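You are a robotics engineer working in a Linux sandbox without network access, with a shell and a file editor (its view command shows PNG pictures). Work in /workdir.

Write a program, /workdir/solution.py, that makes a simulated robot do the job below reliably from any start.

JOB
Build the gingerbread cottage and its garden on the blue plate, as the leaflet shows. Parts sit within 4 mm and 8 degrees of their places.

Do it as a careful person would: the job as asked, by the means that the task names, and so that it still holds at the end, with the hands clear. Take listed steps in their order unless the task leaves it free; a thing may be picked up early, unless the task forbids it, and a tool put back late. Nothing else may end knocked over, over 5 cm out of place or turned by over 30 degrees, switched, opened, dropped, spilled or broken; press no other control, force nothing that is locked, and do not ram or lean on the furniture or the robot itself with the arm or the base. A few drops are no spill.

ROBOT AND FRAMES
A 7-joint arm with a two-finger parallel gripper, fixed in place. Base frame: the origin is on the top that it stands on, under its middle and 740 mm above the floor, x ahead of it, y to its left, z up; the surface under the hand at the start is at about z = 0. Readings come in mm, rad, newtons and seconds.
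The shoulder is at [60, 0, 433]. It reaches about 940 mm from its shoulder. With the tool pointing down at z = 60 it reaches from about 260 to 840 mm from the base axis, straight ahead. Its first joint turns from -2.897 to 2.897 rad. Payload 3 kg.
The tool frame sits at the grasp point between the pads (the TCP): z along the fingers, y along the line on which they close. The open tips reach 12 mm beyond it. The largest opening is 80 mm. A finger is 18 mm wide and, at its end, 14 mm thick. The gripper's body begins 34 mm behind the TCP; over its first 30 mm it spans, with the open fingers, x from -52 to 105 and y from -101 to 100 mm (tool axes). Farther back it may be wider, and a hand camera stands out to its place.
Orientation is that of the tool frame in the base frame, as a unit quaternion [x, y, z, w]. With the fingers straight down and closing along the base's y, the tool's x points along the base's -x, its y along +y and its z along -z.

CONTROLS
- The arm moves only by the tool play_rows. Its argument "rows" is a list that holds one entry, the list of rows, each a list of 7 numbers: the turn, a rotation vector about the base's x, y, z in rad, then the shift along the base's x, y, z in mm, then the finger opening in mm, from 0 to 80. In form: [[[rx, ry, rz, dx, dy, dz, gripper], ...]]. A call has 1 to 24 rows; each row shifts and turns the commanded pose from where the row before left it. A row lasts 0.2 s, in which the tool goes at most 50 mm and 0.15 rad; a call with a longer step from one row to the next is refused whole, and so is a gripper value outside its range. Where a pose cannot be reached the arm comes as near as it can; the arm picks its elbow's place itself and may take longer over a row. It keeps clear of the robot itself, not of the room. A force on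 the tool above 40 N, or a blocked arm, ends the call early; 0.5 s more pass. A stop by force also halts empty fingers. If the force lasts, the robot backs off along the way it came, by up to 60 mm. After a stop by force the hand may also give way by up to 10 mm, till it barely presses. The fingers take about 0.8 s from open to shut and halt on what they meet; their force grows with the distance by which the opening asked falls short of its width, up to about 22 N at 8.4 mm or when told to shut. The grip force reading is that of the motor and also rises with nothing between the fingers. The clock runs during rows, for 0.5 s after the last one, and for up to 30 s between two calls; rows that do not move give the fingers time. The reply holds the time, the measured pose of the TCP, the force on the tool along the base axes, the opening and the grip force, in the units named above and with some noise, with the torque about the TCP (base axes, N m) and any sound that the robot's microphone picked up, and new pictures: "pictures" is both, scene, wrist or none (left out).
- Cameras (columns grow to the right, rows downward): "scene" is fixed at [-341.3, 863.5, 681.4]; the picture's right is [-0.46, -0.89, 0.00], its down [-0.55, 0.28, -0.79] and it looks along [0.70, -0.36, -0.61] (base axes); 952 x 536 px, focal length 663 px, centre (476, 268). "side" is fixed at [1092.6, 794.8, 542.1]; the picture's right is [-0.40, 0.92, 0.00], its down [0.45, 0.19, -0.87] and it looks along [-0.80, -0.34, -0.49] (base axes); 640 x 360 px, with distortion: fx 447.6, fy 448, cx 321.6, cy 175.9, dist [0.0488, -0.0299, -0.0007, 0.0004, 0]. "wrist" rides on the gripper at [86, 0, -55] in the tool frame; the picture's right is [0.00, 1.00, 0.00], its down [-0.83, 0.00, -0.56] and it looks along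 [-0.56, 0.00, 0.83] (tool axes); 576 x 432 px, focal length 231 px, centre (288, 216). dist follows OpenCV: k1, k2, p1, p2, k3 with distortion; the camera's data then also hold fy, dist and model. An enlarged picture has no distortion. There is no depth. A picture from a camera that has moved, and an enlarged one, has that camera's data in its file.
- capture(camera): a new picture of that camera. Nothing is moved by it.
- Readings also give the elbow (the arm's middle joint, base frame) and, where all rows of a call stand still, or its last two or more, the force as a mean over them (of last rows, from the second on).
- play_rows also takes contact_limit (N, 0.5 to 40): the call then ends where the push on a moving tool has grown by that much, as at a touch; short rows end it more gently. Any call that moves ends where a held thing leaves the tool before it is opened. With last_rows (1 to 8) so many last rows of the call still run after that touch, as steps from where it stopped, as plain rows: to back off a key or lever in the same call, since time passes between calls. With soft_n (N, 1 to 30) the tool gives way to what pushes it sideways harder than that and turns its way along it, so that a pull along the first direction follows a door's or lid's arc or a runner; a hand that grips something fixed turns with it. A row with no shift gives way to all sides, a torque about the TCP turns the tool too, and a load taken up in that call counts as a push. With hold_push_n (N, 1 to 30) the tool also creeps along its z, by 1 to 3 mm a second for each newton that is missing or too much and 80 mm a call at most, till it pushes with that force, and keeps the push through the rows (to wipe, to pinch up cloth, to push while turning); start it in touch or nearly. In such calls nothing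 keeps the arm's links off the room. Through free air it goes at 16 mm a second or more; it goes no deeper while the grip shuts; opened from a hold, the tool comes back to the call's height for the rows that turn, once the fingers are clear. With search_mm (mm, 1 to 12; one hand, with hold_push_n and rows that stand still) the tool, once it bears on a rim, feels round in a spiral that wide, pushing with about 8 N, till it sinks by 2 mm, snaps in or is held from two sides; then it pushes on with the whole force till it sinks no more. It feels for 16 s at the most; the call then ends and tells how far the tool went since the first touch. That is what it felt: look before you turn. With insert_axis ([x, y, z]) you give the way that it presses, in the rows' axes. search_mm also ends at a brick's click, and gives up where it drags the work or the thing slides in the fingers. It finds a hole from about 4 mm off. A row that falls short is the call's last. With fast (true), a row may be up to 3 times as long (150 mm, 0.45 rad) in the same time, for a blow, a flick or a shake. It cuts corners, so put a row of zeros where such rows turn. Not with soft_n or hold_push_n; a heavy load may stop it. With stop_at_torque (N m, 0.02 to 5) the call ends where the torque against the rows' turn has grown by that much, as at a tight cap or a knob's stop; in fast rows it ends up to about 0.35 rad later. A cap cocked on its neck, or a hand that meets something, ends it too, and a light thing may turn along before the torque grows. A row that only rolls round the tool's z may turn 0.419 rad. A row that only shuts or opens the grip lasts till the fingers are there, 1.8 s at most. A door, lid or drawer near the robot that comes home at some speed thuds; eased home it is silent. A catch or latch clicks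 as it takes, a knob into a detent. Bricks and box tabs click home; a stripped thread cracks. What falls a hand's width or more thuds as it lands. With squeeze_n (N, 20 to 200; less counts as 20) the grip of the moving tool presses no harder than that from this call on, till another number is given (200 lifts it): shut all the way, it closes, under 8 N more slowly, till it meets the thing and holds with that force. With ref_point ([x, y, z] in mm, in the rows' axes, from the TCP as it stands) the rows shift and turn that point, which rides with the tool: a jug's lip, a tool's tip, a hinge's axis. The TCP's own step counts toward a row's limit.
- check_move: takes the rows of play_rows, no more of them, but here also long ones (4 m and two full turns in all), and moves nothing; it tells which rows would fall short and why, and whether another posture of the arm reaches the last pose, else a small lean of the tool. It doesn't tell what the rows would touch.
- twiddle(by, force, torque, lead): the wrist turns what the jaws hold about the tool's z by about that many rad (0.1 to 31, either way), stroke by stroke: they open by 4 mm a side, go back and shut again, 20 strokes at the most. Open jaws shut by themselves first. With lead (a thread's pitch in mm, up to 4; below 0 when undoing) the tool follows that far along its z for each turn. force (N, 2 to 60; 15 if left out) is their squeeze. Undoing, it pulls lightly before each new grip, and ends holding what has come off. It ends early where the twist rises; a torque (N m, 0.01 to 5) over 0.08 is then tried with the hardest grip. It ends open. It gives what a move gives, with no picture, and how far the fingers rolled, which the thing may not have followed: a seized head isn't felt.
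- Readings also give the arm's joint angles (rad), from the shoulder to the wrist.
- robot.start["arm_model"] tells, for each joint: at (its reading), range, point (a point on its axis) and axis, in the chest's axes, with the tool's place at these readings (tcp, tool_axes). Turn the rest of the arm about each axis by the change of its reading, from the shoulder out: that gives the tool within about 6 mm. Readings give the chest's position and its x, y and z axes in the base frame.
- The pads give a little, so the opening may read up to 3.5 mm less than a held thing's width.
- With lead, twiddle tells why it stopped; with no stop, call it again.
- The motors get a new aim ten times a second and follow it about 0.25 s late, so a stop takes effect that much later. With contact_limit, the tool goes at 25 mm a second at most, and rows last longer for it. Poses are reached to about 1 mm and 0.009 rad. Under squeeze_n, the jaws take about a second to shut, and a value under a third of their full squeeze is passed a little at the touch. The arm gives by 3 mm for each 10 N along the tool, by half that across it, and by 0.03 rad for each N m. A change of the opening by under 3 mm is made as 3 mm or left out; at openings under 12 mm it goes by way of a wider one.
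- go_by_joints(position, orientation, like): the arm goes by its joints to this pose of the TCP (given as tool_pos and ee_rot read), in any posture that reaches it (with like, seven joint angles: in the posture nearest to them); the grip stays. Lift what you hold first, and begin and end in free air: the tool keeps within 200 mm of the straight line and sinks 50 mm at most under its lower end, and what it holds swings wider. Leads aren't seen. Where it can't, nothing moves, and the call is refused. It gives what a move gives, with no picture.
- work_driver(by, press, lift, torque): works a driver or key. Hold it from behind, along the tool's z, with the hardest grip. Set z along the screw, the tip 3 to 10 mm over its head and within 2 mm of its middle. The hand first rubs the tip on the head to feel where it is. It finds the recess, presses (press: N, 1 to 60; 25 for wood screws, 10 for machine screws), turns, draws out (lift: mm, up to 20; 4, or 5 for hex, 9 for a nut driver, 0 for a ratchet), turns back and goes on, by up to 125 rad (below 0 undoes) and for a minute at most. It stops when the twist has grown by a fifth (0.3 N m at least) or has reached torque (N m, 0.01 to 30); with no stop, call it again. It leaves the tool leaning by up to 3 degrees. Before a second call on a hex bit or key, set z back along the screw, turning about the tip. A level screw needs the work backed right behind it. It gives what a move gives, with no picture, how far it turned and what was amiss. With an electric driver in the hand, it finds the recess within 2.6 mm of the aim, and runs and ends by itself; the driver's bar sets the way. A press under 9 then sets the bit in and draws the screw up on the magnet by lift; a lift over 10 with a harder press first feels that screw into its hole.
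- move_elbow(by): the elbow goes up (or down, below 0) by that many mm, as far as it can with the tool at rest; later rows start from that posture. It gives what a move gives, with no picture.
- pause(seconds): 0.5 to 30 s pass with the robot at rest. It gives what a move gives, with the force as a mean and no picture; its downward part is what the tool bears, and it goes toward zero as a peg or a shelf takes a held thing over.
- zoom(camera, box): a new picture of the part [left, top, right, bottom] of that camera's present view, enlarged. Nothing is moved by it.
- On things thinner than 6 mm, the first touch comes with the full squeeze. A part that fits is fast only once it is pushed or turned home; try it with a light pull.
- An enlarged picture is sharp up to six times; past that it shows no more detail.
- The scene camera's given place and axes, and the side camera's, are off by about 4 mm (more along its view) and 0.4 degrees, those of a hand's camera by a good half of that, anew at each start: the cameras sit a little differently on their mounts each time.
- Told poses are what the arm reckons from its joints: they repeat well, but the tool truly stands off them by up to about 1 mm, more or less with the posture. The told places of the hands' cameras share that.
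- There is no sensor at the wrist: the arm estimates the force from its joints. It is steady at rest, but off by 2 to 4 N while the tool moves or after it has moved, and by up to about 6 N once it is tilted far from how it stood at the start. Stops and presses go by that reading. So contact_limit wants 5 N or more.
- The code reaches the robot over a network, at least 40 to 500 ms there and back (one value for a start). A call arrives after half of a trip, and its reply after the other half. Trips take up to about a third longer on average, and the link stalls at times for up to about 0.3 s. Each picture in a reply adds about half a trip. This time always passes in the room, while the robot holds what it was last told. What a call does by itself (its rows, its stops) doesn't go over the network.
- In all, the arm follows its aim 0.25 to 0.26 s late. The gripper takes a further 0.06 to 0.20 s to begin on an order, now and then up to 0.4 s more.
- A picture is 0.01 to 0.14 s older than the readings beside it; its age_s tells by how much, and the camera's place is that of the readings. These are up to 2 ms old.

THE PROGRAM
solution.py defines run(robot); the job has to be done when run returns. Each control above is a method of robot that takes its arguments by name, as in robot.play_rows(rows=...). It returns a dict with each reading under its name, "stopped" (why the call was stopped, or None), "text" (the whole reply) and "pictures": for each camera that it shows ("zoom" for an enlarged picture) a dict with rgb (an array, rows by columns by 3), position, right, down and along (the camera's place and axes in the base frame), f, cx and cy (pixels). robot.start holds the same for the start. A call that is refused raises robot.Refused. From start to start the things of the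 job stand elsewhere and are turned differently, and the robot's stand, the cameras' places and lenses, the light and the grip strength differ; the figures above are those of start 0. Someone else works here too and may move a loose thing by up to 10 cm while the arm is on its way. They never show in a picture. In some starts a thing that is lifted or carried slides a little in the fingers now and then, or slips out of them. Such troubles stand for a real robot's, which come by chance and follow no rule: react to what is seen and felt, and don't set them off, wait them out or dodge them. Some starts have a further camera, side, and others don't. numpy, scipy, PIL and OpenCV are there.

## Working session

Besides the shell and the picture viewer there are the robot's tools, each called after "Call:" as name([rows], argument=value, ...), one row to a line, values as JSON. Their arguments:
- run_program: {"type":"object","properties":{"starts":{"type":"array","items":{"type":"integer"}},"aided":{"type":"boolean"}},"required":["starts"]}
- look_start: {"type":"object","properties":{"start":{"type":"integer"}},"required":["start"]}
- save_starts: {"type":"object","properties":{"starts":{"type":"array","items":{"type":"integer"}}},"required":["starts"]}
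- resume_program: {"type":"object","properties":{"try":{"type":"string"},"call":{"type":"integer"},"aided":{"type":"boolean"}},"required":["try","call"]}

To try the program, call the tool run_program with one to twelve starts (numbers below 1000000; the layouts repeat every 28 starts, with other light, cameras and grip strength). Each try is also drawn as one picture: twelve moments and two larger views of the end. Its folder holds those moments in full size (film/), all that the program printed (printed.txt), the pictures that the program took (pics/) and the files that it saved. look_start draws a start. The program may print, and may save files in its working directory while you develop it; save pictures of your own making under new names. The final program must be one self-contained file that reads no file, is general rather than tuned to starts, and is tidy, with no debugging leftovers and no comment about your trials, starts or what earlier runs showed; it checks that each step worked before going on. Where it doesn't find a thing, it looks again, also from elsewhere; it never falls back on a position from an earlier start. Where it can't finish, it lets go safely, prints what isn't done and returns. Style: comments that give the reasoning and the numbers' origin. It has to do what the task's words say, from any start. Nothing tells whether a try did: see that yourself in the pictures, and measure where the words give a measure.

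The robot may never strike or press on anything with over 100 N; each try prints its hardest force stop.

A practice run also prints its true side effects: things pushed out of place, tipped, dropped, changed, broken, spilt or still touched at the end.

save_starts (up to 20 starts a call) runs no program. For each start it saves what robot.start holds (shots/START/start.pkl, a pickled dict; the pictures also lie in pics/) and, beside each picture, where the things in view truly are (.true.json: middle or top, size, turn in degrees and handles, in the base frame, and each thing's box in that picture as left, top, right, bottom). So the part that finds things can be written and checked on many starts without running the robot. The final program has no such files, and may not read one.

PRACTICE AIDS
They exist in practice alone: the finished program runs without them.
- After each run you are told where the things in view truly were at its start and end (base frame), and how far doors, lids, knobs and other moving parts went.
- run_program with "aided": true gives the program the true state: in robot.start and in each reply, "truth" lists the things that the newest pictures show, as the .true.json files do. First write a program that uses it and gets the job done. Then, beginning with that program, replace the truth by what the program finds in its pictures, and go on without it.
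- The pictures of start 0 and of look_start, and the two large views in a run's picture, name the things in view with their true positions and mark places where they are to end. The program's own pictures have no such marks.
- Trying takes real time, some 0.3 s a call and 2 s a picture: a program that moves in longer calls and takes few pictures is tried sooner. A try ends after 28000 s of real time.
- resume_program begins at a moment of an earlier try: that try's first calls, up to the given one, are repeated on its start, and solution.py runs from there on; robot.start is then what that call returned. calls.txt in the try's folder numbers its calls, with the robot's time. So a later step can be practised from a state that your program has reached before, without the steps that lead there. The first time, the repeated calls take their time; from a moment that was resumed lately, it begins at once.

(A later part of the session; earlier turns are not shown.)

```bash
cd /workdir; for s in 7 11; do cat runs/050_start$s/log.txt | grep -v -E 'review|loose' | cut -c1-180 | head -50; done
```

```text
 18   22  grip 80 -> 79.9 0.0 force [0.9, 1.6, 2.6] [0.9, 1.6, 2.7] moved [ 0.2 -0.1  0.3]
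 21   24  grip 30 -> 30.0 0.0 force [0.9, 1.6, 2.7] [1.0, 1.7, 2.5] moved [ 0.2 -0.2  0.3]
 22   24 cal 0.86 [ 1.  -0.8 -1.1 -0.  -0.1 -0.1] [ 1.5  0.1  1.6  0.3 -0.1 -0. ] [286.1 452.1  16.7]
 24   32 ELBOW go_by_joints None [-0.1  0.4  1.2  2.3 -0.6  0.7 -0.4] [ 1.1  0.2  0.   2.4 -0.   0.6 -0.8] 733.1
 54   59  seek 22 missing [] 33s
 54   59 STEP 0 gable real 90 [ 1.6 -0.   0.2  2.5  0.   0.6  1.2]
 56   92  plan g0 0.0 seat 0.6s
 58   96  move {} err [0.  1.6 1.4] [ 0.2  0.2 -0.2] w 22.2 0.0
 75  115  pinch 12 8.1 8.5 7.8/1.9 9.6 9.2 7.8/2.8
 77  120 FORCED DROP [-137.1   80.4   42.2]
 79  122 TROUBLE gable forced drop [-92.7  73.5 123.3]
 82  124  grip 21 -> 20.7 0.1 force [-1.1, 2.1, 1.0] [-1.1, 2.0, 0.9] moved [-0.   0.1  0.2]
 93  135  seek 1 missing [] 7s ('gable', [-133.0, 81.0, 0.0], 'ERR [ 0. -1. -1.] tilt 0/0')
 93  135 STEP 0 gable real 159 [ 0.9  0.   0.   2.5 -0.   0.6  1. ]
 95  149  plan g0 0.1 seat 1.1s
110  168  pinch 8 9.6 9.2 8.5 7.8/2.8
115  172  held  0.94 0.97 plate [ 0.1  0.1 -0.1  0. ] sl [ 0.4 -0.3] part [-0.1 -0.   0.4  0.   0.2 -0. ] ERR [ 1. -0. -1.] tilt 0/0 gain 0.8
119  174  held  0.94 0.97 plate [ 0.   0.1 -0.1  0. ] sl [-0.  -0.3] part [-0.1 -0.   0.4  0.   0.2 -0. ] ERR [ 0. -0. -2.] tilt 0/0 gain 1.5
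120  177  move {'speed': 2.5, 'contact_limit': 10} err [-0.2  0.1 -0. ] [-0.4  0.1 -0.2] w 7.8 2.5
123  177  held  0.95 0.93 plate [ 0.1  0.  -0.1  0. ] sl [ 0.1 -0.1] part [-0.1 -0.   0.4  0.   0.2 -0. ] ERR [ 0. -0. -1.] tilt 0/0 gain 0.5
124  178  grip 16 -> 15.9 0.0 force [0.1, 0.0, 0.5] [0.1, -1.1, -0.4] moved [0.  0.2 0.4]
128  180  built 0.94 0.97 plate [ 0.1  0.2 -0.1  0. ] sl [-0.1 -0.3] part [-0.1 -0.2  0.5  0.   0.1  0.2] ERR [ 0. -0. -1.] tilt 0/0
139  192  seek 0 missing [] 0s
140  197 END real 226 built 1
 18   23  grip 80 -> 79.9 0.0 force [0.1, -1.2, -1.6] [0.4, -1.3, -1.4] moved [ 0.3  0.  -0.1]
 21   25  grip 30 -> 30.0 0.1 force [0.4, -1.3, -1.4] [0.4, -1.2, -1.4] moved [ 0.2 -0.   0.1]
 22   25 cal 0.88 [-2.4  0.  -0.3 -0.1 -0.  -0.1] [-0.4  1.7  1.6 -0.   0.   0.1] [332.  444.8  16.5]
 24   32 ELBOW go_by_joints None [ 0.4  0.2  0.7  2.3 -0.2  0.6 -0.6] [ 1.   0.2 -0.   2.3  0.   0.6 -0.8] 727.9
 54   62  seek 22 missing [] 32s
 54   62 STEP 0 gable real 88 [ 1.5 -0.   0.2  2.6  0.   0.6  1.1]
 56   96  plan g0 0.0 seat 0.6s
159  222  pinch 96 10.0 10.0 10.0 10.0 10.0 10.0 10.0 10.0 10.0 10.0 10.0 10.0 10.0 10.0 10.0 10.0 10.0 10.0 10.0 10.0 10.0 10.0 10.0 10.0 10.0 10.0 10.0 10.0 10.0 10.0 10.0 10.0 1
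160  223  grip 22 -> 21.8 0.1 force [0.2, -0.6, -1.9] [0.1, -0.6, -2.0] moved [-0.  0. -0.]
160  223 TROUBLE gable the fingers did not close on it [-234.6   94.7   78.7]
176  242  seek 0 missing [] 0s
176  242 STEP 0 gable real 213 [ 1.2  0.4 -0.6  2.1  0.3  0.8  0.8]
178  248  plan g0 0.1 seat 0.6s
281  375  pinch 96 10.0 10.0 10.0 10.0 10.0 10.0 10.0 10.0 10.0 10.0 10.0 10.0 10.0 10.0 10.0 10.0 10.0 10.0 10.0 10.0 10.0 10.0 10.0 10.0 10.0 10.0 10.0 10.0 10.0 10.0 10.0 10.0 1
282  376  grip 22 -> 21.8 0.1 force [-0.8, -1.4, -0.5] [-0.7, -1.4, -0.6] moved [-0.   0.   0.1]
282  376 TROUBLE gable the fingers did not close on it [-234.2   95.1   78.2]
298  394  seek 0 missing [] 0s
298  394 STEP 0 gable real 314 [ 1.3  0.4 -0.6  2.1  0.3  0.8  0.7]
300  401  plan g0 0.7 seat 0.6s
403  526  pinch 96 10.0 10.0 10.0 10.0 10.0 10.0 10.0 10.0 10.0 10.0 10.0 10.0 10.0 10.0 10.0 10.0 10.0 10.0 10.0 10.0 10.0 10.0 10.0 10.0 10.0 10.0 10.0 10.0 10.0 10.0 10.0 10.0 1
404  528  grip 22 -> 21.8 0.1 force [0.4, -1.3, -1.3] [0.7, -1.2, -2.1] moved [-0.2 -0.2 -0.8]
404  528 TROUBLE gable the fingers did not close on it [-235.7   94.7   78.1]
420  547  seek 0 missing [] 0s
420  547 STEP 0 gable real 414 [ 1.4  0.4 -0.7  2.1  0.4  0.8  0.7]
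422  553  plan g0 0.9 seat 0.6s
525  679  pinch 96 10.0 10.0 10.0 10.0 10.0 10.0 10.0 10.0 10.0 10.0 10.0 10.0 10.0 10.0 10.0 10.0 10.0 10.0 10.0 10.0 10.0 10.0 10.0 10.0 10.0 10.0 10.0 10.0 10.0 10.0 10.0 10.0 1
526  680  grip 22 -> 21.8 0.1 force [-0.6, -0.8, -1.8] [-0.7, -0.8, -1.8] moved [-0.   0.   0.1]
526  680 TROUBLE gable the fingers did not close on it [-234.7   95.2   77.8]
542  700  seek 0 missing [] 0s
542  700 STEP 0 gable real 515 [ 1.5  0.4 -0.8  2.1  0.4  0.8  0.7]
544  706  plan g2 1.1 seat 0.6s
589  762  pinch 38 10.0 10.0 10.0 10.0 10.0 10.0 10.0 10.0 10.0 10.0 10.0 10.0 10.0 10.0 10.0 10.0 8.1 8.5 7.8/2.8
591  767 FORCED DROP [-137.    80.1   42.2]
593  770 TROUBLE gable forced drop [-94.1  73.1 123.2]
596  771  grip 21 -> 20.7 0.1 force [0.8, -0.8, -1.3] [0.8, -0.8, -1.3] moved [ 0.4 -0.1  0. ]
607  784  seek 1 missing [] 7s ('gable', [-125.0, 78.0, -0.0], 'ERR [ 0.  1. -1.] tilt 0/0')
607  784 STEP 0 gable real 590 [ 1.3  0.1 -0.4  2.4  0.1  0.6  0.9]
609  798  plan g0 1.2 seat 1.1s
628  824  pinch 12 9.6 9.2 7.8/2.1 9.6 9.6 7.8/2.3
633  828  held  0.94 0.96 plate [-0.1  0.   0.1 -0. ] sl [-0.  -0.4] part [-0.2 -0.   0.4 -0.   0.  -0. ] ERR [-0. -0. -1.] tilt 0/0 gain 0.7
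637  831  held  0.93 0.92 plate [-0.2  0.2  0.1 -0. ] sl [ 0.2 -0.6] part [-0.2  0.   0.4 -0.   0.  -0. ] ERR [-0.  0. -2.] tilt 0/0 gain 2.7
638  834  move {'speed': 2.5, 'contact_limit': 10} err [ 0.4 -0.2  0.8] [-0.   0.   0.1] w 7.8 1.7
641  834  held  0.95 0.94 plate [-0.1  0.   0.  -0. ] sl [ 0.1 -0. ] part [ 0.2  0.1  0.8 -0.1  0.1 -0.1] ERR [-0. -0. -1.] tilt 0/0 gain 3.1
642  836  grip 16 -> 15.9 0.0 force [-0.8, -0.7, 2.0] [0.3, -1.1, -1.5] moved [-0.1 -0.   1.2]
646  838  built 0.93 0.95 plate [-0.3  0.1  0.2  0. ] sl [-0.2 -0.5] part [-0.1  0.3  0.1  0.  -0.2 -0.1] ERR [-1.  1. -1.] tilt 0/0
657  853  seek 0 missing [] 0s
658  858 END real 656 built 1
```

```bash
cd /workdir; cat dev/tpinch.py; sed -n '/^7[0-9] /p;/^8[0-4] /p' runs/050_start11/calls.txt | cut -c1-200 | head -8; head -80 runs/050_start11/calls.txt | tail -8 | cut -c1-200; grep -h ' pinch' runs/03[2-9]*/log.txt runs/04*/log.txt | cut -c10-150 | grep -E ' (7|8|9)\.[0-9] ' | head -30
```

```text
import numpy as np
r=np.random.default_rng(0)
def sim(lo,hi,least,W=8.0):
    q=r.choice([0.2,0.24,0.3,0.38,0.4]); off=r.uniform(0,q)*0; w=W+r.uniform(-0.2,0.05); k=r.uniform(2.2,3.6); sg=r.uniform(0.03,0.12)
    pos=22-abs(r.normal(0,0.03))
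    for a in range(48):
        pos=pos+round(W+6-pos)+r.normal(-0.01,0.01)
        rd=round((pos+r.normal(0,sg))/q)*q
        ask=W-0.3 if lo<(W-2*rd)%2<hi else 9
        land=2*pos+2*round((ask-2*pos)/2)
        if land<w:
            f=k*(w-land); pos=w-f*0.01
            if f>max(1,least*(1-a/48)): return a+1,f
        else: pos=land
    return 48,0
for W,least in((8,2.5),(8.2,1.5)):
  for lo,hi in((0.6,1.5),(0.7,1.55),(0.8,1.65),(0.85,1.7),(0.9,1.75),(0.8,1.9)):
    R=np.array([sim(lo,hi,least,W) for _ in range(3000)])
    print(W,lo,hi,'n',np.percentile(R[:,0],[50,90,99]),'f',np.percentile(R[:,1],[0,1,10,50,100]).round(1))
70 113.9 s play_rows
71 115.2 s play_rows
72 116.3 s play_rows
73 117.6 s play_rows
74 118.7 s play_rows
75 120.0 s play_rows
76 121.1 s play_rows
77 122.4 s play_rows
73 117.6 s play_rows
74 118.7 s play_rows
75 120.0 s play_rows
76 121.1 s play_rows
77 122.4 s play_rows
78 123.5 s play_rows
79 124.8 s play_rows
80 125.9 s play_rows
 pinch 20 8.0/2.2 8.0/0.6 8.0 8.0 8.0 8.0 8.0 8.0 8.4 8.0/3.7
 pinch 16 8.0/1.0 8.0 8.0 8.0 8.0 8.4 8.4 8.0/2.5
 pinch 16 8.0 8.0 8.0 8.0 8.0 8.4 8.4 8.0/3.4
 pinch 18 8.0/0.8 8.0/0.5 8.0 8.0 8.0 8.0 8.4 8.4 8.0/3.3
 pinch 16 8.0/1.3 8.0 8.0 7.6/2.0 8.0/0.6 8.0 8.0/0.6 7.6/2.9
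 pinch 22 8.0/1.0 8.0/1.0 8.0 8.0/0.9 8.0 8.0/0.4 8.0 8.0 8.0/0.8 8.0/1.2 7.6/3.0
 pinch 18 8.0/1.4 8.0/0.7 8.0 8.0 8.0 8.0 8.0 8.4 8.0/3.7
 pinch 10 8.0/1.0 8.0 8.0 8.0 8.0/20.9
 pinch 16 8.0 8.0 8.0 8.0 8.0 8.0 8.4 8.0/3.0
 pinch 4 8.5 7.8/3.3
 pinch 14 7.8/0.8 8.2/0.5 7.8 7.8 7.5 7.1/1.6 7.1/2.5
 pinch 4 8.5 7.8/3.0
 pinch 18 7.8/0.7 8.2/1.0 8.2 8.2 8.2 8.2 8.2 8.2 7.8/4.1
 pinch 10 7.8/2.4 8.2/0.7 8.2/0.4 8.2 7.5/28.8
 pinch 14 8.2 8.2 8.2 8.2 8.2 8.5 8.2/4.7
 pinch 10 8.2 8.2 8.2 8.5 8.2/4.8
 pinch 22 7.8/1.8 8.1/0.7 8.1/0.6 8.1 8.1 8.1 8.1 8.1 8.3 8.5 7.8/3.3
 pinch 10 7.8/1.2 7.8/0.4 8.1 8.1 7.8/2.9
 pinch 42 7.8/1.2 8.1/0.6 8.1 7.8 7.6/0.7 7.6/1.3 7.6/1.1 7.6/1.5 7.6/1.3 7.6/1.3 7.6/1.3 7.6/1.6 7.6/1.5 7.6/1.2 7.6/1.4 7.6/0.9 7.6/1.6 7.6
 pinch 18 7.8/2.4 8.1/1.1 8.1 8.1 8.1 8.1 8.1 8.3 7.8/3.9
 pinch 16 7.8/0.6 8.1/0.5 8.1 8.1 8.1 8.1 8.3 7.8/3.9
 pinch 16 8.1/0.8 8.1 8.1 8.1 8.1 8.1 8.3 8.1/4.7
 pinch 80 7.8 7.6 7.4 6.4 7.1 8.3 8.5 6.7 7.4 6.9 7.6 7.4 6.9 7.8 7.6 7.1 6.2 6.7 7.4 6.9 7.6 7.1 8.1 8.3 6.4 6.9 8.1 8.3 6.2 6.7 7.4 6.4 7.1
 pinch 80 6.9 8.1 7.8 7.8 7.6 7.1 8.5 6.9 7.6 7.1 6.4 6.9 8.1 7.8 7.8 7.6 7.6 6.9 7.8 7.6 7.4 6.9 7.6 7.1 8.3 6.7 7.1 8.3 6.4 6.9 7.8 7.6 6.9
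 pinch 80 7.6 7.1 8.5 6.9 8.1 7.8 7.8 7.6 7.6 6.9 8.1 7.8 7.8 7.6 7.4 6.9 7.6 7.6 6.9 7.8 7.8 7.6 7.4 6.7 7.4 6.9 7.6 7.4 6.7 7.6 6.9 8.1 8.1
  pinch 80 7.6 7.1 8.5 6.9 7.8 7.6 7.1 6.4 6.9 7.6 7.1 8.3 6.2 6.7 7.1 6.4 6.9 7.8 7.8 7.6 7.1 8.3 6.2 6.7 7.1 6.4 6.9 7.8 7.6 6.9 8.1 8.1 8.
  pinch 80 6.7 7.6 6.9 7.8 7.6 7.4 6.7 7.4 6.7 7.1 6.4 6.9 7.6 7.1 6.4 6.9 7.6 7.4 6.4 6.9 8.1 8.1 8.1 8.3 6.4 6.9 8.1 7.8 7.8 7.6 7.1 6.4 6.
  pinch 80 7.4 8.5 7.1 8.1 8.3 6.4 7.1 8.3 8.3 6.7 7.1 6.4 6.9 7.8 7.6 7.1 6.4 6.9 7.8 7.6 7.1 6.2 6.7 7.4 6.4 6.9 8.1 8.1 8.1 6.2 6.7 7.1 6.
 pinch 18 7.9/2.0 7.9/0.8 7.9/0.5 7.9 7.9 8.1 8.1 8.3 7.7/4.5
 pinch 16 7.9/1.0 7.9 7.9 7.9 8.1 8.1 8.3 7.7/4.2
```

```bash
cd /workdir && ls && wc -l src/*.py && cat mk.py
```

```text
dev
log.txt
mk.py
old
pics
runs
shots
solution.py
src
start0
   309 src/p1_shapes.py
   243 src/p2_fit.py
   233 src/p3_arm.py
   402 src/p4_find.py
   311 src/p5_plan.py
   558 src/p6_build.py
    12 src/p7_run.py
  2068 total
import sys,glob,base64,pickle
# mk.py [last] [state file or -] [drops dict]
last=int(sys.argv[1]) if len(sys.argv)>1 else 20
st=open(sys.argv[2],'rb').read() if len(sys.argv)>2 and sys.argv[2]!='-' else b''
s=''.join(open(f).read() for f in sorted(glob.glob('/workdir/src/p[1-9]*.py')))+open('/workdir/dev/harness.py').read()
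open('/workdir/solution.py','w').write(s+'LAST=%d\nSTATE=%r\nDROPS=%s\n'%(last,base64.b64encode(st).decode(),sys.argv[3] if len(sys.argv)>3 else '{}'))
if st: print('call',pickle.loads(st)['calls'])
```

```bash
cd /workdir && cat src/p1*.py src/p2*.py
```

```text
"""Build the gingerbread cottage and its garden on the blue plate.

The kit's parts are known as solid models. They are found by colour, measured by fitting the
models' edges to pictures, and carried in the leaflet's order. Each part is measured again
before the grasp, in the fingers, and in its place. Units are mm, degrees, N and s.
"""
import collections
import contextlib
import functools
import itertools
from typing import NamedTuple

import cv2
import numpy as np
from numpy.linalg import inv, norm
from scipy.ndimage import maximum_filter1d
from scipy.spatial import ConvexHull, KDTree
from scipy.spatial.transform import Rotation


# ---------------------------------------------------------------------------------------------
# Poses are 4 x 4 matrices.

def frame(rotation=np.eye(3), place=(0, 0, 0)):
    """One pose, or an array of them for an array of rotations."""
    pose = np.tile(np.eye(4), (*rotation.shape[:-2], 1, 1))
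    pose[..., :3, :3], pose[..., :3, 3] = rotation, place
    return pose


def shift(x, y, z):
    return frame(place=(x, y, z))


def turn(axis, degrees):
    return frame(Rotation.from_euler(axis, degrees, degrees=True).as_matrix())


def apply(pose, points):
    return np.asarray(points, float) @ pose[:3, :3].T + pose[:3, 3]


def twist(pose):
    """A pose as six numbers: the shift, then the rotation vector in degrees."""
    return np.r_[pose[:3, 3], Rotation.from_matrix(pose[:3, :3]).as_rotvec(degrees=True)]


def untwist(six):
    return frame(Rotation.from_rotvec(six[..., 3:], degrees=True).as_matrix(), six[..., :3])


def at_height(pose, z):
    return shift(0, 0, z - pose[2, 3]) @ pose


def heading(vector):
    return np.degrees(np.arctan2(vector[1], vector[0]))


def wrap(degrees):
    return (degrees + 180) % 360 - 180


def unit(vectors):
    return vectors / np.maximum(norm(vectors, axis=-1, keepdims=True), 1e-9)


# ---------------------------------------------------------------------------------------------
# Shapes are unions of convex solids, each given by its colour and its corner points.

def box(x, y, z):
    return np.array(list(itertools.product(x, y, z)), float)


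def slab(outline, y=(-4, 4)):
    """A prism over an outline in x and z. All the biscuits are 8 thick."""
    return np.array([(x, side, z) for x, z in outline for side in y], float)


def lathe(profile, x=0, y=0, sides=20):
    """A round solid about an upright axis, from (radius, height) pairs."""
    angles = np.arange(sides) * 2 * np.pi / sides
    return np.array([(x + r * np.cos(a), y + r * np.sin(a), z)
                     for r, z in profile for a in angles])


def both_sides(outline):
    return [outline, [(-x, z) for x, z in outline]]


class Shape:
    """Holds a model's bounding planes, points along its edges and points on its skin."""

    def __init__(self, solids, spacing=2.0, bevel=0.0):
        self.colours = [colour for colour, _ in solids]
        self.solids = [points for _, points in solids]
        self.corners = np.vstack(self.solids)
        self.middle = (self.corners.min(0) + self.corners.max(0)) / 2
        self.radius = norm(self.corners - self.middle, axis=1).max()
        hulls = [ConvexHull(points) for points in self.solids]
        faces = [np.unique(hull.equations.round(4), axis=0) for hull in hulls]
        self.planes = np.vstack(faces)
        self.starts = np.cumsum([0] + [len(f) for f in faces[:-1]])
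        edges = self._outside(np.vstack([self._edges(k, hull, spacing)
                                         for k, hull in enumerate(hulls)]))
        self.edge, self.tangent = edges[:, 1:4], edges[:, 4:7]
        self.face_a, self.face_b = edges[:, 7:10], edges[:, 10:13]
        self.edge_colour = np.array(self.colours)[edges[:, 0].astype(int)]
        self.bevel = (bevel * ((self.face_a * self.face_b).sum(1) < 0.3)
                      * (self.edge_colour != "window"))
        self.line = np.unique(edges[:, 0] + 1j * edges[:, 13], return_inverse=True)[1]
        self.direction = (np.abs(self.tangent) > 0.5) @ (1, 2, 4)  # alike for like directions
        skin = self._outside(np.vstack([self._skin(k, hull, spacing)
                                        for k, hull in enumerate(hulls)]))
        self.skin, self.normal = skin[:, 1:4], skin[:, 4:7]
        self.skin_colour = np.array(self.colours)[skin[:, 0].astype(int)]

    @staticmethod
    def _edges(index, hull, spacing):
        rows = []
        normals = hull.equations[:, :3]
        for i, corner in itertools.product(range(len(normals)), range(3)):
            j = hull.neighbors[i, corner]
            if j > i and normals[i] @ normals[j] < 0.9999:
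                a, b = hull.points[np.delete(hull.simplices[i], corner)]
                count = max(1, int(norm(b - a) / spacing))
                rows += [[index, *(a + (b - a) * (k + 0.5) / count), *unit(b - a),
                          *normals[i], *normals[j], len(rows)] for k in range(count)]
        return np.array(rows)

    @staticmethod
    def _skin(index, hull, spacing):
        random = np.random.default_rng(index)
        triangles = hull.points[hull.simplices]
        sides = triangles[:, 1:] - triangles[:, :1]
        area = norm(np.cross(sides[:, 0], sides[:, 1]), axis=1) / 2
        count = int(area.sum() / (2 * spacing ** 2)) + 1
        chosen = random.choice(len(area), count, p=area / area.sum())
        points = (random.dirichlet((1, 1, 1), count)[:, :, None] * triangles[chosen]).sum(1)
        return np.c_[np.full(count, index), points, hull.equations[chosen, :3]]

    def _outside(self, rows):
        """Drops the points that lie on a seam or inside another solid of this shape."""
        depth = self.distances(rows[:, 1:4])
        depth[np.arange(len(rows)), rows[:, 0].astype(int)] = 1
        return rows[depth.min(1) > 0.05]

    def distances(self, points):
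        """From each point to each solid: negative inside, and never too large outside."""
        heights = points @ self.planes[:, :3].T + self.planes[:, 3]
        return np.maximum.reduceat(heights, self.starts, axis=1)

    def lines(self, eye):
        """How surely each edge point shows a line to this eye: 1 on a rim, 0.4 on a crease."""
        to_eye = unit(eye - self.edge)
        a, b = (self.face_a * to_eye).sum(1), (self.face_b * to_eye).sum(1)
        # Faces that meet at under 45 degrees show no line, and faces seen edge-on a double one.
        crease = ((self.face_a * self.face_b).sum(1) < 0.7) & (np.minimum(a, b) > 0.15)
        return np.where(a * b < 0, 1.0, 0.4 * crease)

    def bevelled(self, eye):
        """The edge points, moved to where the bevels make the edges appear to this eye."""
        a, b = (((face * (eye - self.edge)).sum(1) ** 2)[:, None]
                for face in (self.face_a, self.face_b))
        return self.edge - self.bevel[:, None] * (a * self.face_a + b * self.face_b) / (a + b + 1e-9)

    def hides(self, points, eye, margin=-0.1):
        """Which points are behind this shape, grown by margin, as seen from eye."""
        hidden = np.zeros(len(points), bool)
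        rays = unit(eye - points)
        near = norm(np.cross(self.middle - points, rays), axis=1) < self.radius + margin + 1
        if near.any():
            planes = self.planes.astype(np.float32)
            heights = points[near].astype(np.float32) @ planes[:, :3].T + (planes[:, 3] - margin)
            slopes = rays[near].astype(np.float32) @ planes[:, :3].T + 1e-9
            crossing = -heights / slopes
            enter = np.maximum.reduceat(np.where(slopes < 0, crossing, 0), self.starts, axis=1)
            leave = np.minimum.reduceat(np.where(slopes > 0, crossing, 1e9), self.starts, axis=1)
            before_eye = enter < norm(eye - points[near], axis=1)[:, None]
            hidden[near] = ((leave > enter + 0.2) & (leave > 0.8) & before_eye).any(1)
        return hidden


# ---------------------------------------------------------------------------------------------
# The kit, as measured in enlarged pictures. A part's origin is the middle of its foot. The
# plate's origin is the middle of its top, with x to the right and y to the back in the leaflet.

PLATE_HALF, PLATE_THICKNESS, RACK_THICKNESS = (133.8, 112.1), 8, 5
GABLE_Y = (59, -27)                   # back and front slot
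WALL_X, HOUSE_Y = 44, 16
DOOR_AT, CHIMNEY_AT, PEG_AT = (0, -41), (30, 92), (98, -40)
TREES_AT = ((100, 50), (-100, 40))
POSTS_AT = ((-75, -93), (-30, -93), (30, -93), (75, -93))
EAVE = (60.5, 65)                     # x and z of the corner between a gable's slope and its stop
ROOF_LEAN = 50                        # of a laid roof panel, from upright
NOTCH_Z, RIDGE_HEIGHT, RIDGE_PEG_PITCH, STEM_HEIGHT = 96, 20, 36, 22
TALLEST = 134                         # the gumdrops on the ridge


def rails(x, y, across, half_gap, half_length):
    """Two rails, 12 high, with a lead-in on the sides that face each other."""
    profile = [(half_gap + out, z) for out, z in [(0, 0), (4.8, 0), (4.8, 12), (2, 12), (0, 9)]]
    axes = [0, 1, 2] if across == "x" else [1, 0, 2]
    return [slab(outline, (-half_length, half_length))[:, axes] + (x, y, 0)
            for outline in both_sides(profile)]


def plate_solids():
    icing = [lathe([(11.2, 0), (11.2, 12)], *at) for at in POSTS_AT]
    for y in GABLE_Y:
        icing += rails(0, y, "y", 4.8, 31.8) + rails(0, y, "x", 52.8, 9.5)
    for x in (-WALL_X, WALL_X):
        icing += rails(x, HOUSE_Y, "x", 4.8, 28)
    for at, half_x, half_y in [(DOOR_AT, 15.8, 4.8), (CHIMNEY_AT, 10.8, 10.8),
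                               (TREES_AT[0], 11.8, 4.8), (TREES_AT[1], 11.8, 4.8)]:
        icing += rails(*at, "y", half_y, half_x) + rails(*at, "x", half_x, half_y + 4.8)
    return ([("blue", box(*np.outer(PLATE_HALF, (-1, 1)), (-PLATE_THICKNESS, 0))),
             ("wood", lathe([(3, 0), (3, 30.5), (2, 32)], *PEG_AT, 12))]
            + [("orange", lathe([(8.1, 0), (8.1, 0.3)], 0, y)) for y in (-63, -82, -101)]
            + [("white", solid) for solid in icing])


def rack_solids():
    return ([("wood", box((-62, 62), (-90, 90), (0, RACK_THICKNESS)))]
            + [("wood", rail + (0, 0, RACK_THICKNESS))
               for y in (-75, -25, 25, 75) for rail in rails(0, y, "y", 4.8, 50)])


def window(x, z, half_width, half_height):
    return "window", box((x - half_width, x + half_width), (-4.7, 4.7),
                         (z - half_height, z + half_height))


def gable_solids():
    outlines = [[(-52, 0), (52, 0), (52, 47), (-52, 47)],
                [(-52, 47), (52, 47), (52, 72.2), (23.7, 96), (-23.7, 96), (-52, 72.2)]]
    for outline in ([(7, 96), (23.7, 96), (9.4, 108), (8.4, 108), (7, 105)],
                    [(52, 47), (66.2, 60.9), EAVE, (52, 72.2)],
                    [EAVE, (66.2, 60.9), (72, 66.6), (66.1, 71.6)]):
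        outlines += both_sides(outline)
    return ([("ginger", slab(outline)) for outline in outlines]
            + [window(0, 71.5, 9.6, 9.1), window(-29, 33.4, 7.6, 7.1), window(29, 33.4, 7.6, 7.1)])


def tree_solids():
    tiers = [(11, 0, 11, 18), (24, 18, 10, 41), (18, 41, 6.5, 61), (12, 61, 0.6, 80)]
    return [("green", slab([(-a, low), (a, low), (b, high), (-b, high)]))
            for a, low, b, high in tiers]


def door_solids():
    arch = [(15 * np.cos(a), 36 + 15 * np.sin(a)) for a in np.linspace(0, np.pi, 11)]
    return [("red", slab([(-15, 0), (15, 0)] + arch))]


def ridge_solids():
    return ([("pink", box((-49, 49), (-6, 6), (0, RIDGE_HEIGHT)))]
            + [("white", box((49 * s, 58 * s), (-9, 9), (0, RIDGE_HEIGHT))) for s in (-1, 1)]
            + [("wood", lathe([(2.4, RIDGE_HEIGHT), (2.4, 28), (1.5, 29)], k * RIDGE_PEG_PITCH, 0, 8))
               for k in (-1, 0, 1)])


def post_solids():
    """The red bands stand a little proud, so that their borders count as edges."""
    bands = [0, 3.5, 7.4, 12.9, 16.8, 22.4, 26.3, 31.8, 35.7, 40]
    return [(("white", "red")[k % 2], lathe([(5.7 + k % 2 / 10, z) for z in (low, high)], sides=16))
            for k, (low, high) in enumerate(zip(bands, bands[1:]))]


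PLATE, RACK = Shape(plate_solids(), 3.0), Shape(rack_solids(), 3.0)
SHAPES = {
    "plate": PLATE,
    "rack": RACK,
    "gable": Shape(gable_solids(), bevel=0.8),
    "wall": Shape([("ginger", box((-38.3, 38.3), (-4, 4), (0, 66.2))),
                   window(-17, 37.5, 9.8, 9), window(17, 37.5, 9.8, 9)], bevel=1.0),
    "roof panel": Shape([("brown", box((-60.2, 60.2), (-4, 4), (0, 58)))], bevel=0.8),
    "ridge": Shape(ridge_solids(), 1.5, bevel=0.6),
    "gumdrop": Shape([("orange", lathe([(9, 0), (9, 9), (8, 15), (4, 18)]))], 1.0),
    "chimney": Shape([("fudge", box((-10, 10), (-10, 10), (0, 119))),
                      ("white", box((-11.8, 11.8), (-11.8, 11.8), (119, 126)))], bevel=1.2),
    "door": Shape(door_solids(), 1.5, bevel=0.7),
    "tree": Shape(tree_solids(), 1.5, bevel=0.5),
    "post": Shape(post_solids(), 1.0),
    "stem": Shape([("cream", lathe([(10, 0), (10, STEM_HEIGHT)]))], 1.0),
    "cap": Shape([("red", lathe([(18, 0), (18, 10), (14.5, 17), (6.5, 21)], sides=24))], 1.5),
}

# The hand in the tool frame, measured in side views. A finger is given with its pad's face
# at y = 0. The pads have a V-groove along z and one along x, which cross 3 beyond the TCP.
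PAD_OUTLINE = [(-9, -6), (9, -6), (9, 8), (5, 12), (-5, 12), (-9, 8)]
FINGER = Shape([("black", slab(PAD_OUTLINE, (0, 9.5))), ("white", slab(PAD_OUTLINE, (9.5, 14.3))),
                ("white", np.vstack([box((-9, 9), (8, 15.5), [-6]), box((-9, 9), (17, 26), [-22])])),
                ("white", box((-10.5, 10.5), (12, 26), (-37, -22)))], 1.0)
HAND = Shape([("white", box((-20, 20), (-102, 102), (-115, -35))),            # body
              ("black", box((-53, -30), (-17, 17), (-82, -37))),              # box behind it
              ("black", slab([(79, -66), (97, -43), (108, -62), (91, -86)], (-14, 14))),  # camera
              ("black", slab([(28, -85), (28, -101), (86, -80), (80, -66)], (-6, 6))),    # its arm
              ("white", lathe([(48, -260), (48, -100)], sides=12))], 5.0)     # wrist
# The upper arm or the forearm, from its first joint, with room for its bends.
LIMB = Shape([("white", lathe([(50, -70), (95, -30), (95, 390), (50, 440)], sides=8))], 30.0)
WRIST = Shape([("white", lathe([(50, -105), (115, -55), (115, 55), (50, 105)], sides=8))], 30.0)
# The room that is left to the leaflet on its easel behind the mat, in the plate's frame.
LEAFLET = Shape([("white", apply(shift(-190, 220, -16) @ turn("z", 101),
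                                 slab([(-5, 0), (180, 0), (180, 290), (120, 290)], (-215, 215))))],
                8.0)
# The slab that the robot is bolted to and the pole on it, in the base frame.
STAND = Shape([("black", box((-205, 150), (-135, 215), (70, 100))),
               ("black", lathe([(25, 100), (25, 400)], -160, 165, 8))], 8.0)


# ---------------------------------------------------------------------------------------------
# Measuring: uncertain poses are adjusted till the models' edges lie on the pictures' edges.

class Pose:
    """An uncertain pose: a guess and its spread along and about its own axes (0 = fixed)."""

    def __init__(self, guess, spread=(0,) * 6):
        self.value, self.guess = guess.copy(), guess.copy()
        self.spread = np.array(spread, float)

    def loosen(self, *spread):
        """Takes the present value as the guess for the next measurement."""
        self.guess, self.spread = self.value.copy(), np.array(spread, float)
        return self


def product(chain):
    pose = np.eye(4)
    for link in chain:
        pose = pose @ link.value
    return pose


class Body:
    """A shape at the end of a chain of poses that begins at the robot's base."""

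    def __init__(self, shape, *chain):
        self.shape, self.chain = shape, list(chain)

    @property
    def pose(self):
        return product(self.chain)

    def hides(self, points, eye, margin=-0.1):
        back = inv(self.pose)
        return self.shape.hides(apply(back, points), apply(back, eye), margin)


class Part(Body):
    def __init__(self, kind, *chain):
        super().__init__(SHAPES[kind], *chain)
        self.kind = kind


class View:
    """A picture, its camera's chain of poses, and the hand as it stood at that moment."""

    def __init__(self, picture, camera, tool, opening, limbs=()):
        self.rgb = cv2.GaussianBlur(picture["rgb"].astype(np.float32), (0, 0), 0.8)
        self.f, self.centre = picture["f"], np.array([picture["cx"], picture["cy"]])
        self.size = np.array(self.rgb.shape[1::-1])
        self.slack = Pose(np.eye(4))  # lets this one picture shift against the others
        self.camera, self.tool = [*camera, self.slack], tool
        self.fingers = [Body(FINGER, tool, Pose(turn("z", a) @ shift(0, opening / 2, 0)))
                        for a in (0, 180)]
        self.hand = self.fingers + [Body(HAND, tool), *limbs] * (tool not in camera)

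    @property
    def eye(self):
        return product(self.camera)[:3, 3]

    def project(self, points):
        local = apply(inv(product(self.camera)), points)
        depth = np.maximum(local[..., 2], 1)
        return local[..., :2] / depth[..., None] * self.f + self.centre, depth

    def shows(self, points, blockers):
        """Which points are in the picture and behind neither the hand nor a blocker."""
        pixels, depth = self.project(points)
        shown = (depth > 20) & (pixels > 4).all(1) & (pixels < self.size - 4).all(1)
        for body, margin in [(b, -0.1) for b in blockers] + [(b, 0.0) for b in self.hand]:
            shown[shown] = ~body.hides(points[shown], self.eye, margin)
        return shown

    def sample(self, pixels, image=None):
        """The image at an array of pixel places with two leading axes."""
        pixels = (pixels - 0.5).astype(np.float32)
        return cv2.remap(self.rgb if image is None else image, pixels[..., 0], pixels[..., 1],
                         cv2.INTER_LINEAR, borderMode=cv2.BORDER_REPLICATE)


class Outline:
    """The edges of one body that one view shows, with the picture's contrast across them."""

    STEP = 0.5  # px between the contrast's samples

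    def __init__(self, view, body, blockers):
        shape, pose = body.shape, body.pose
        eye = apply(inv(pose), view.eye)
        trust = shape.lines(eye)
        chosen = np.flatnonzero(trust)
        chosen = chosen[view.shows(apply(pose, shape.edge[chosen]), {body, *blockers})]
        self.view, self.body, self.chosen, self.trust = view, body, chosen, trust[chosen]
        self.local = shape.bevelled(eye)[chosen]

    def look(self, reach):
        """Samples the contrast up to reach mm to either side of where the edges now fall."""
        view, pose = self.view, self.body.pose
        self.points = apply(pose, self.local)
        pixels, depth = view.project(self.points)
        ahead = self.points + 0.1 * self.body.shape.tangent[self.chosen] @ pose[:3, :3].T
        along = unit(view.project(ahead)[0] - pixels)
        across = along[:, ::-1] * (-1, 1)
        self.scale = view.f / np.median(depth)
        self.reach = max(reach * self.scale, 2.0)
        count = int(self.reach / self.STEP) + 2
        offsets = np.arange(-count - 2, count + 3) * self.STEP
        line = pixels[:, None] + offsets[:, None] * across[:, None]
        strip = sum(view.sample(line + k * along[:, None]) for k in (-2, 0, 2)) / 3
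        # Dividing by the brightness's root lets edges in the shade count like lit ones.
        self.contrast = (norm(strip[:, 4:] - strip[:, :-4], axis=2)
                         / np.sqrt(strip[:, 2:-2].max(2) / 128 + 0.15))
        self.offsets = offsets[2:-2]
        sideways = (across * (pixels - view.centre)).sum(1) / view.f
        self.gradient = (np.c_[across, -sideways] * (view.f / depth)[:, None]
                         @ product(view.camera)[:3, :3].T)

    def slopes(self, link):
        """How many px each edge point moves across its edge for each of the link's six axes."""
        total = np.zeros((len(self.points), 6))
        for chain, sign in ((self.body.chain, 1), (self.view.camera, -1)):
            if link in chain:
                pose = product(chain[:chain.index(link) + 1])
                gradient = self.gradient @ pose[:3, :3]
                lever = np.cross(apply(inv(pose), self.points), gradient) * np.pi / 180
                total += sign * np.c_[gradient, lever]
        return total

    def swell(self):
        """How many px each edge point moves across its edge if the body grows by 1 mm."""
        shape = self.body.shape
        outward = unit(shape.face_a + shape.face_b)[self.chosen] @ self.body.pose[:3, :3].T
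        return (self.gradient * outward).sum(1)

    def peaks(self):
        """The offset in px of the likeliest edge near each point, and its contrast."""
        left, middle, right = self.contrast[:, :-2], self.contrast[:, 1:-1], self.contrast[:, 2:]
        offsets = self.offsets[1:-1]
        merit = (np.minimum(middle, 50) * (middle >= left) * (middle > right)
                 * np.exp(-(offsets / self.reach) ** 2))
        best = (np.arange(len(merit)), merit.argmax(1))
        bend = np.minimum(left[best] - 2 * middle[best] + right[best], -1e-6)
        fine = np.clip((left[best] - right[best]) / (2 * bend), -1, 1) * self.STEP
        return offsets[best[1]] + fine, middle[best] * (merit[best] > 0)


def outlines(sights, blockers):
    found = [Outline(view, body, blockers) for view, body in sights]
    return [outline for outline in found if len(outline.chosen) >= 5]


def hunt(sights, link, reach, blockers=()):
    """Moves one link to where most edges match, out of many trials within twice its spread."""
    lines = outlines(sights, blockers)
    if not lines:
        return
    random = np.random.default_rng(0)
    for line in lines:
        line.look(reach)
    slopes = [line.slopes(link) for line in lines]
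    seeds = np.zeros((1, 6))
    for size in (2.0, 0.5, 0.15):
        trials = np.vstack([seeds, seeds[random.integers(len(seeds), size=2500)]
                            + random.uniform(-size, size, (2500, 6)) * link.spread])
        score = np.zeros(len(trials))
        for line, slope in zip(lines, slopes):
            some = slice(None, None, len(slope) // 250 + 1)
            merit = (line.contrast / (line.contrast + 20))[some].astype(np.float32)
            blur = max(1.0, size * reach * line.scale / line.STEP / 30)
            merit = cv2.GaussianBlur(merit, (2 * int(3 * blur) + 1, 1), blur)
            merit = (merit - merit.mean(1, keepdims=True)) * line.trust[some, None]
            column = np.rint((trials @ slope[some].T - line.offsets[0]) / line.STEP).astype(int)
            column = np.clip(column, 0, len(line.offsets) - 1)
            score += merit[np.arange(len(merit)), column].sum(1) * some.step
        seeds = trials[np.argsort(-score)[:12]]
    link.value = link.value @ untwist(seeds[0])


def adjust(sights, links, reaches=(2.5, 2, 1.5, 1.2, 1, 1), blockers=()):
    """Least squares over the links, with edges sought within each reach (mm) in turn.

    Sights are (view, body) pairs. Returns the share of the edges that were found in place,
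    and leaves each link's remaining uncertainty in its attribute doubt.
    """
    spread = np.concatenate([link.spread for link in links])
    free = spread > 0
    lines, stiffness = [], np.diag(spread[free] ** -2)
    for number, reach in enumerate(reaches):
        if number % 3 == 0:
            lines = outlines(sights, blockers)
        drift = np.concatenate([twist(inv(link.guess) @ link.value) for link in links])
        stiffness = np.diag(spread[free] ** -2)
        pull = -stiffness @ drift[free]
        for line in lines:
            line.look(reach)
            offset, contrast = line.peaks()
            # A point is good to 0.2 mm and 0.7 px, and all the points of an edge share an error
            # of 0.3 mm. So a long edge does not outweigh a short one.
            weight = (line.trust * np.clip((contrast - 6) / 20, 0, 1)
                      / (1 + (offset / (0.4 * line.reach)) ** 2) ** 2
                      / (0.5 + (0.2 * line.scale) ** 2))
            edge = line.body.shape.line[line.chosen]
            weight /= 1 + np.bincount(edge, weight)[edge] * (0.3 * line.scale) ** 2
            slopes = np.hstack([line.slopes(link) for link in links])[:, free]
            # Shading makes a thing look 0.3 mm stouter or leaner all round. That is solved for
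            # and left out, or it would be taken for a change of distance.
            swell = line.swell()
            shared = slopes.T @ (weight * swell)
            share = shared / (weight @ swell ** 2 + 0.3 ** -2)
            stiffness += slopes.T @ (slopes * weight[:, None]) - np.outer(share, shared)
            pull += slopes.T @ (weight * offset) - share * (weight @ (swell * offset))
        step = np.zeros(len(spread))
        step[free] = np.linalg.solve(stiffness, pull)
        for link, six in zip(links, step.reshape(-1, 6)):
            link.value = link.value @ untwist(six)
    doubt = np.zeros(len(spread))
    doubt[free] = np.sqrt(np.diag(inv(stiffness)))
    for link, six in zip(links, doubt.reshape(-1, 6)):
        link.doubt = six
    return support(lines)


def tally(lines):
    """For all the edge points: a weight, and from 0 to 1 how closely a clear edge lies there.

    Long edges match however far a part has slid along them, so the short ones count more.
    """
    weights, hits = [np.zeros(0)], [np.zeros(0)]
    for line in lines:
        line.look(1.5)
        offset, contrast = line.peaks()
        direction, trust = line.body.shape.direction[line.chosen], np.sqrt(line.trust)
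        weights.append(trust / np.sqrt(np.bincount(direction, trust)[direction] + 2))
        hits.append(np.exp(-offset ** 2 / (1 + (0.45 * line.scale) ** 2)) * np.clip(contrast / 8 - 0.5, 0, 1))
    return np.concatenate(weights), np.concatenate(hits)


def support(lines):
    """The share of the edges that are found in place, or nan if too few of them show."""
    weights, hits = tally(lines)
    return weights @ (hits > 0.2) / weights.sum() if weights.sum() > 4 else np.nan
```

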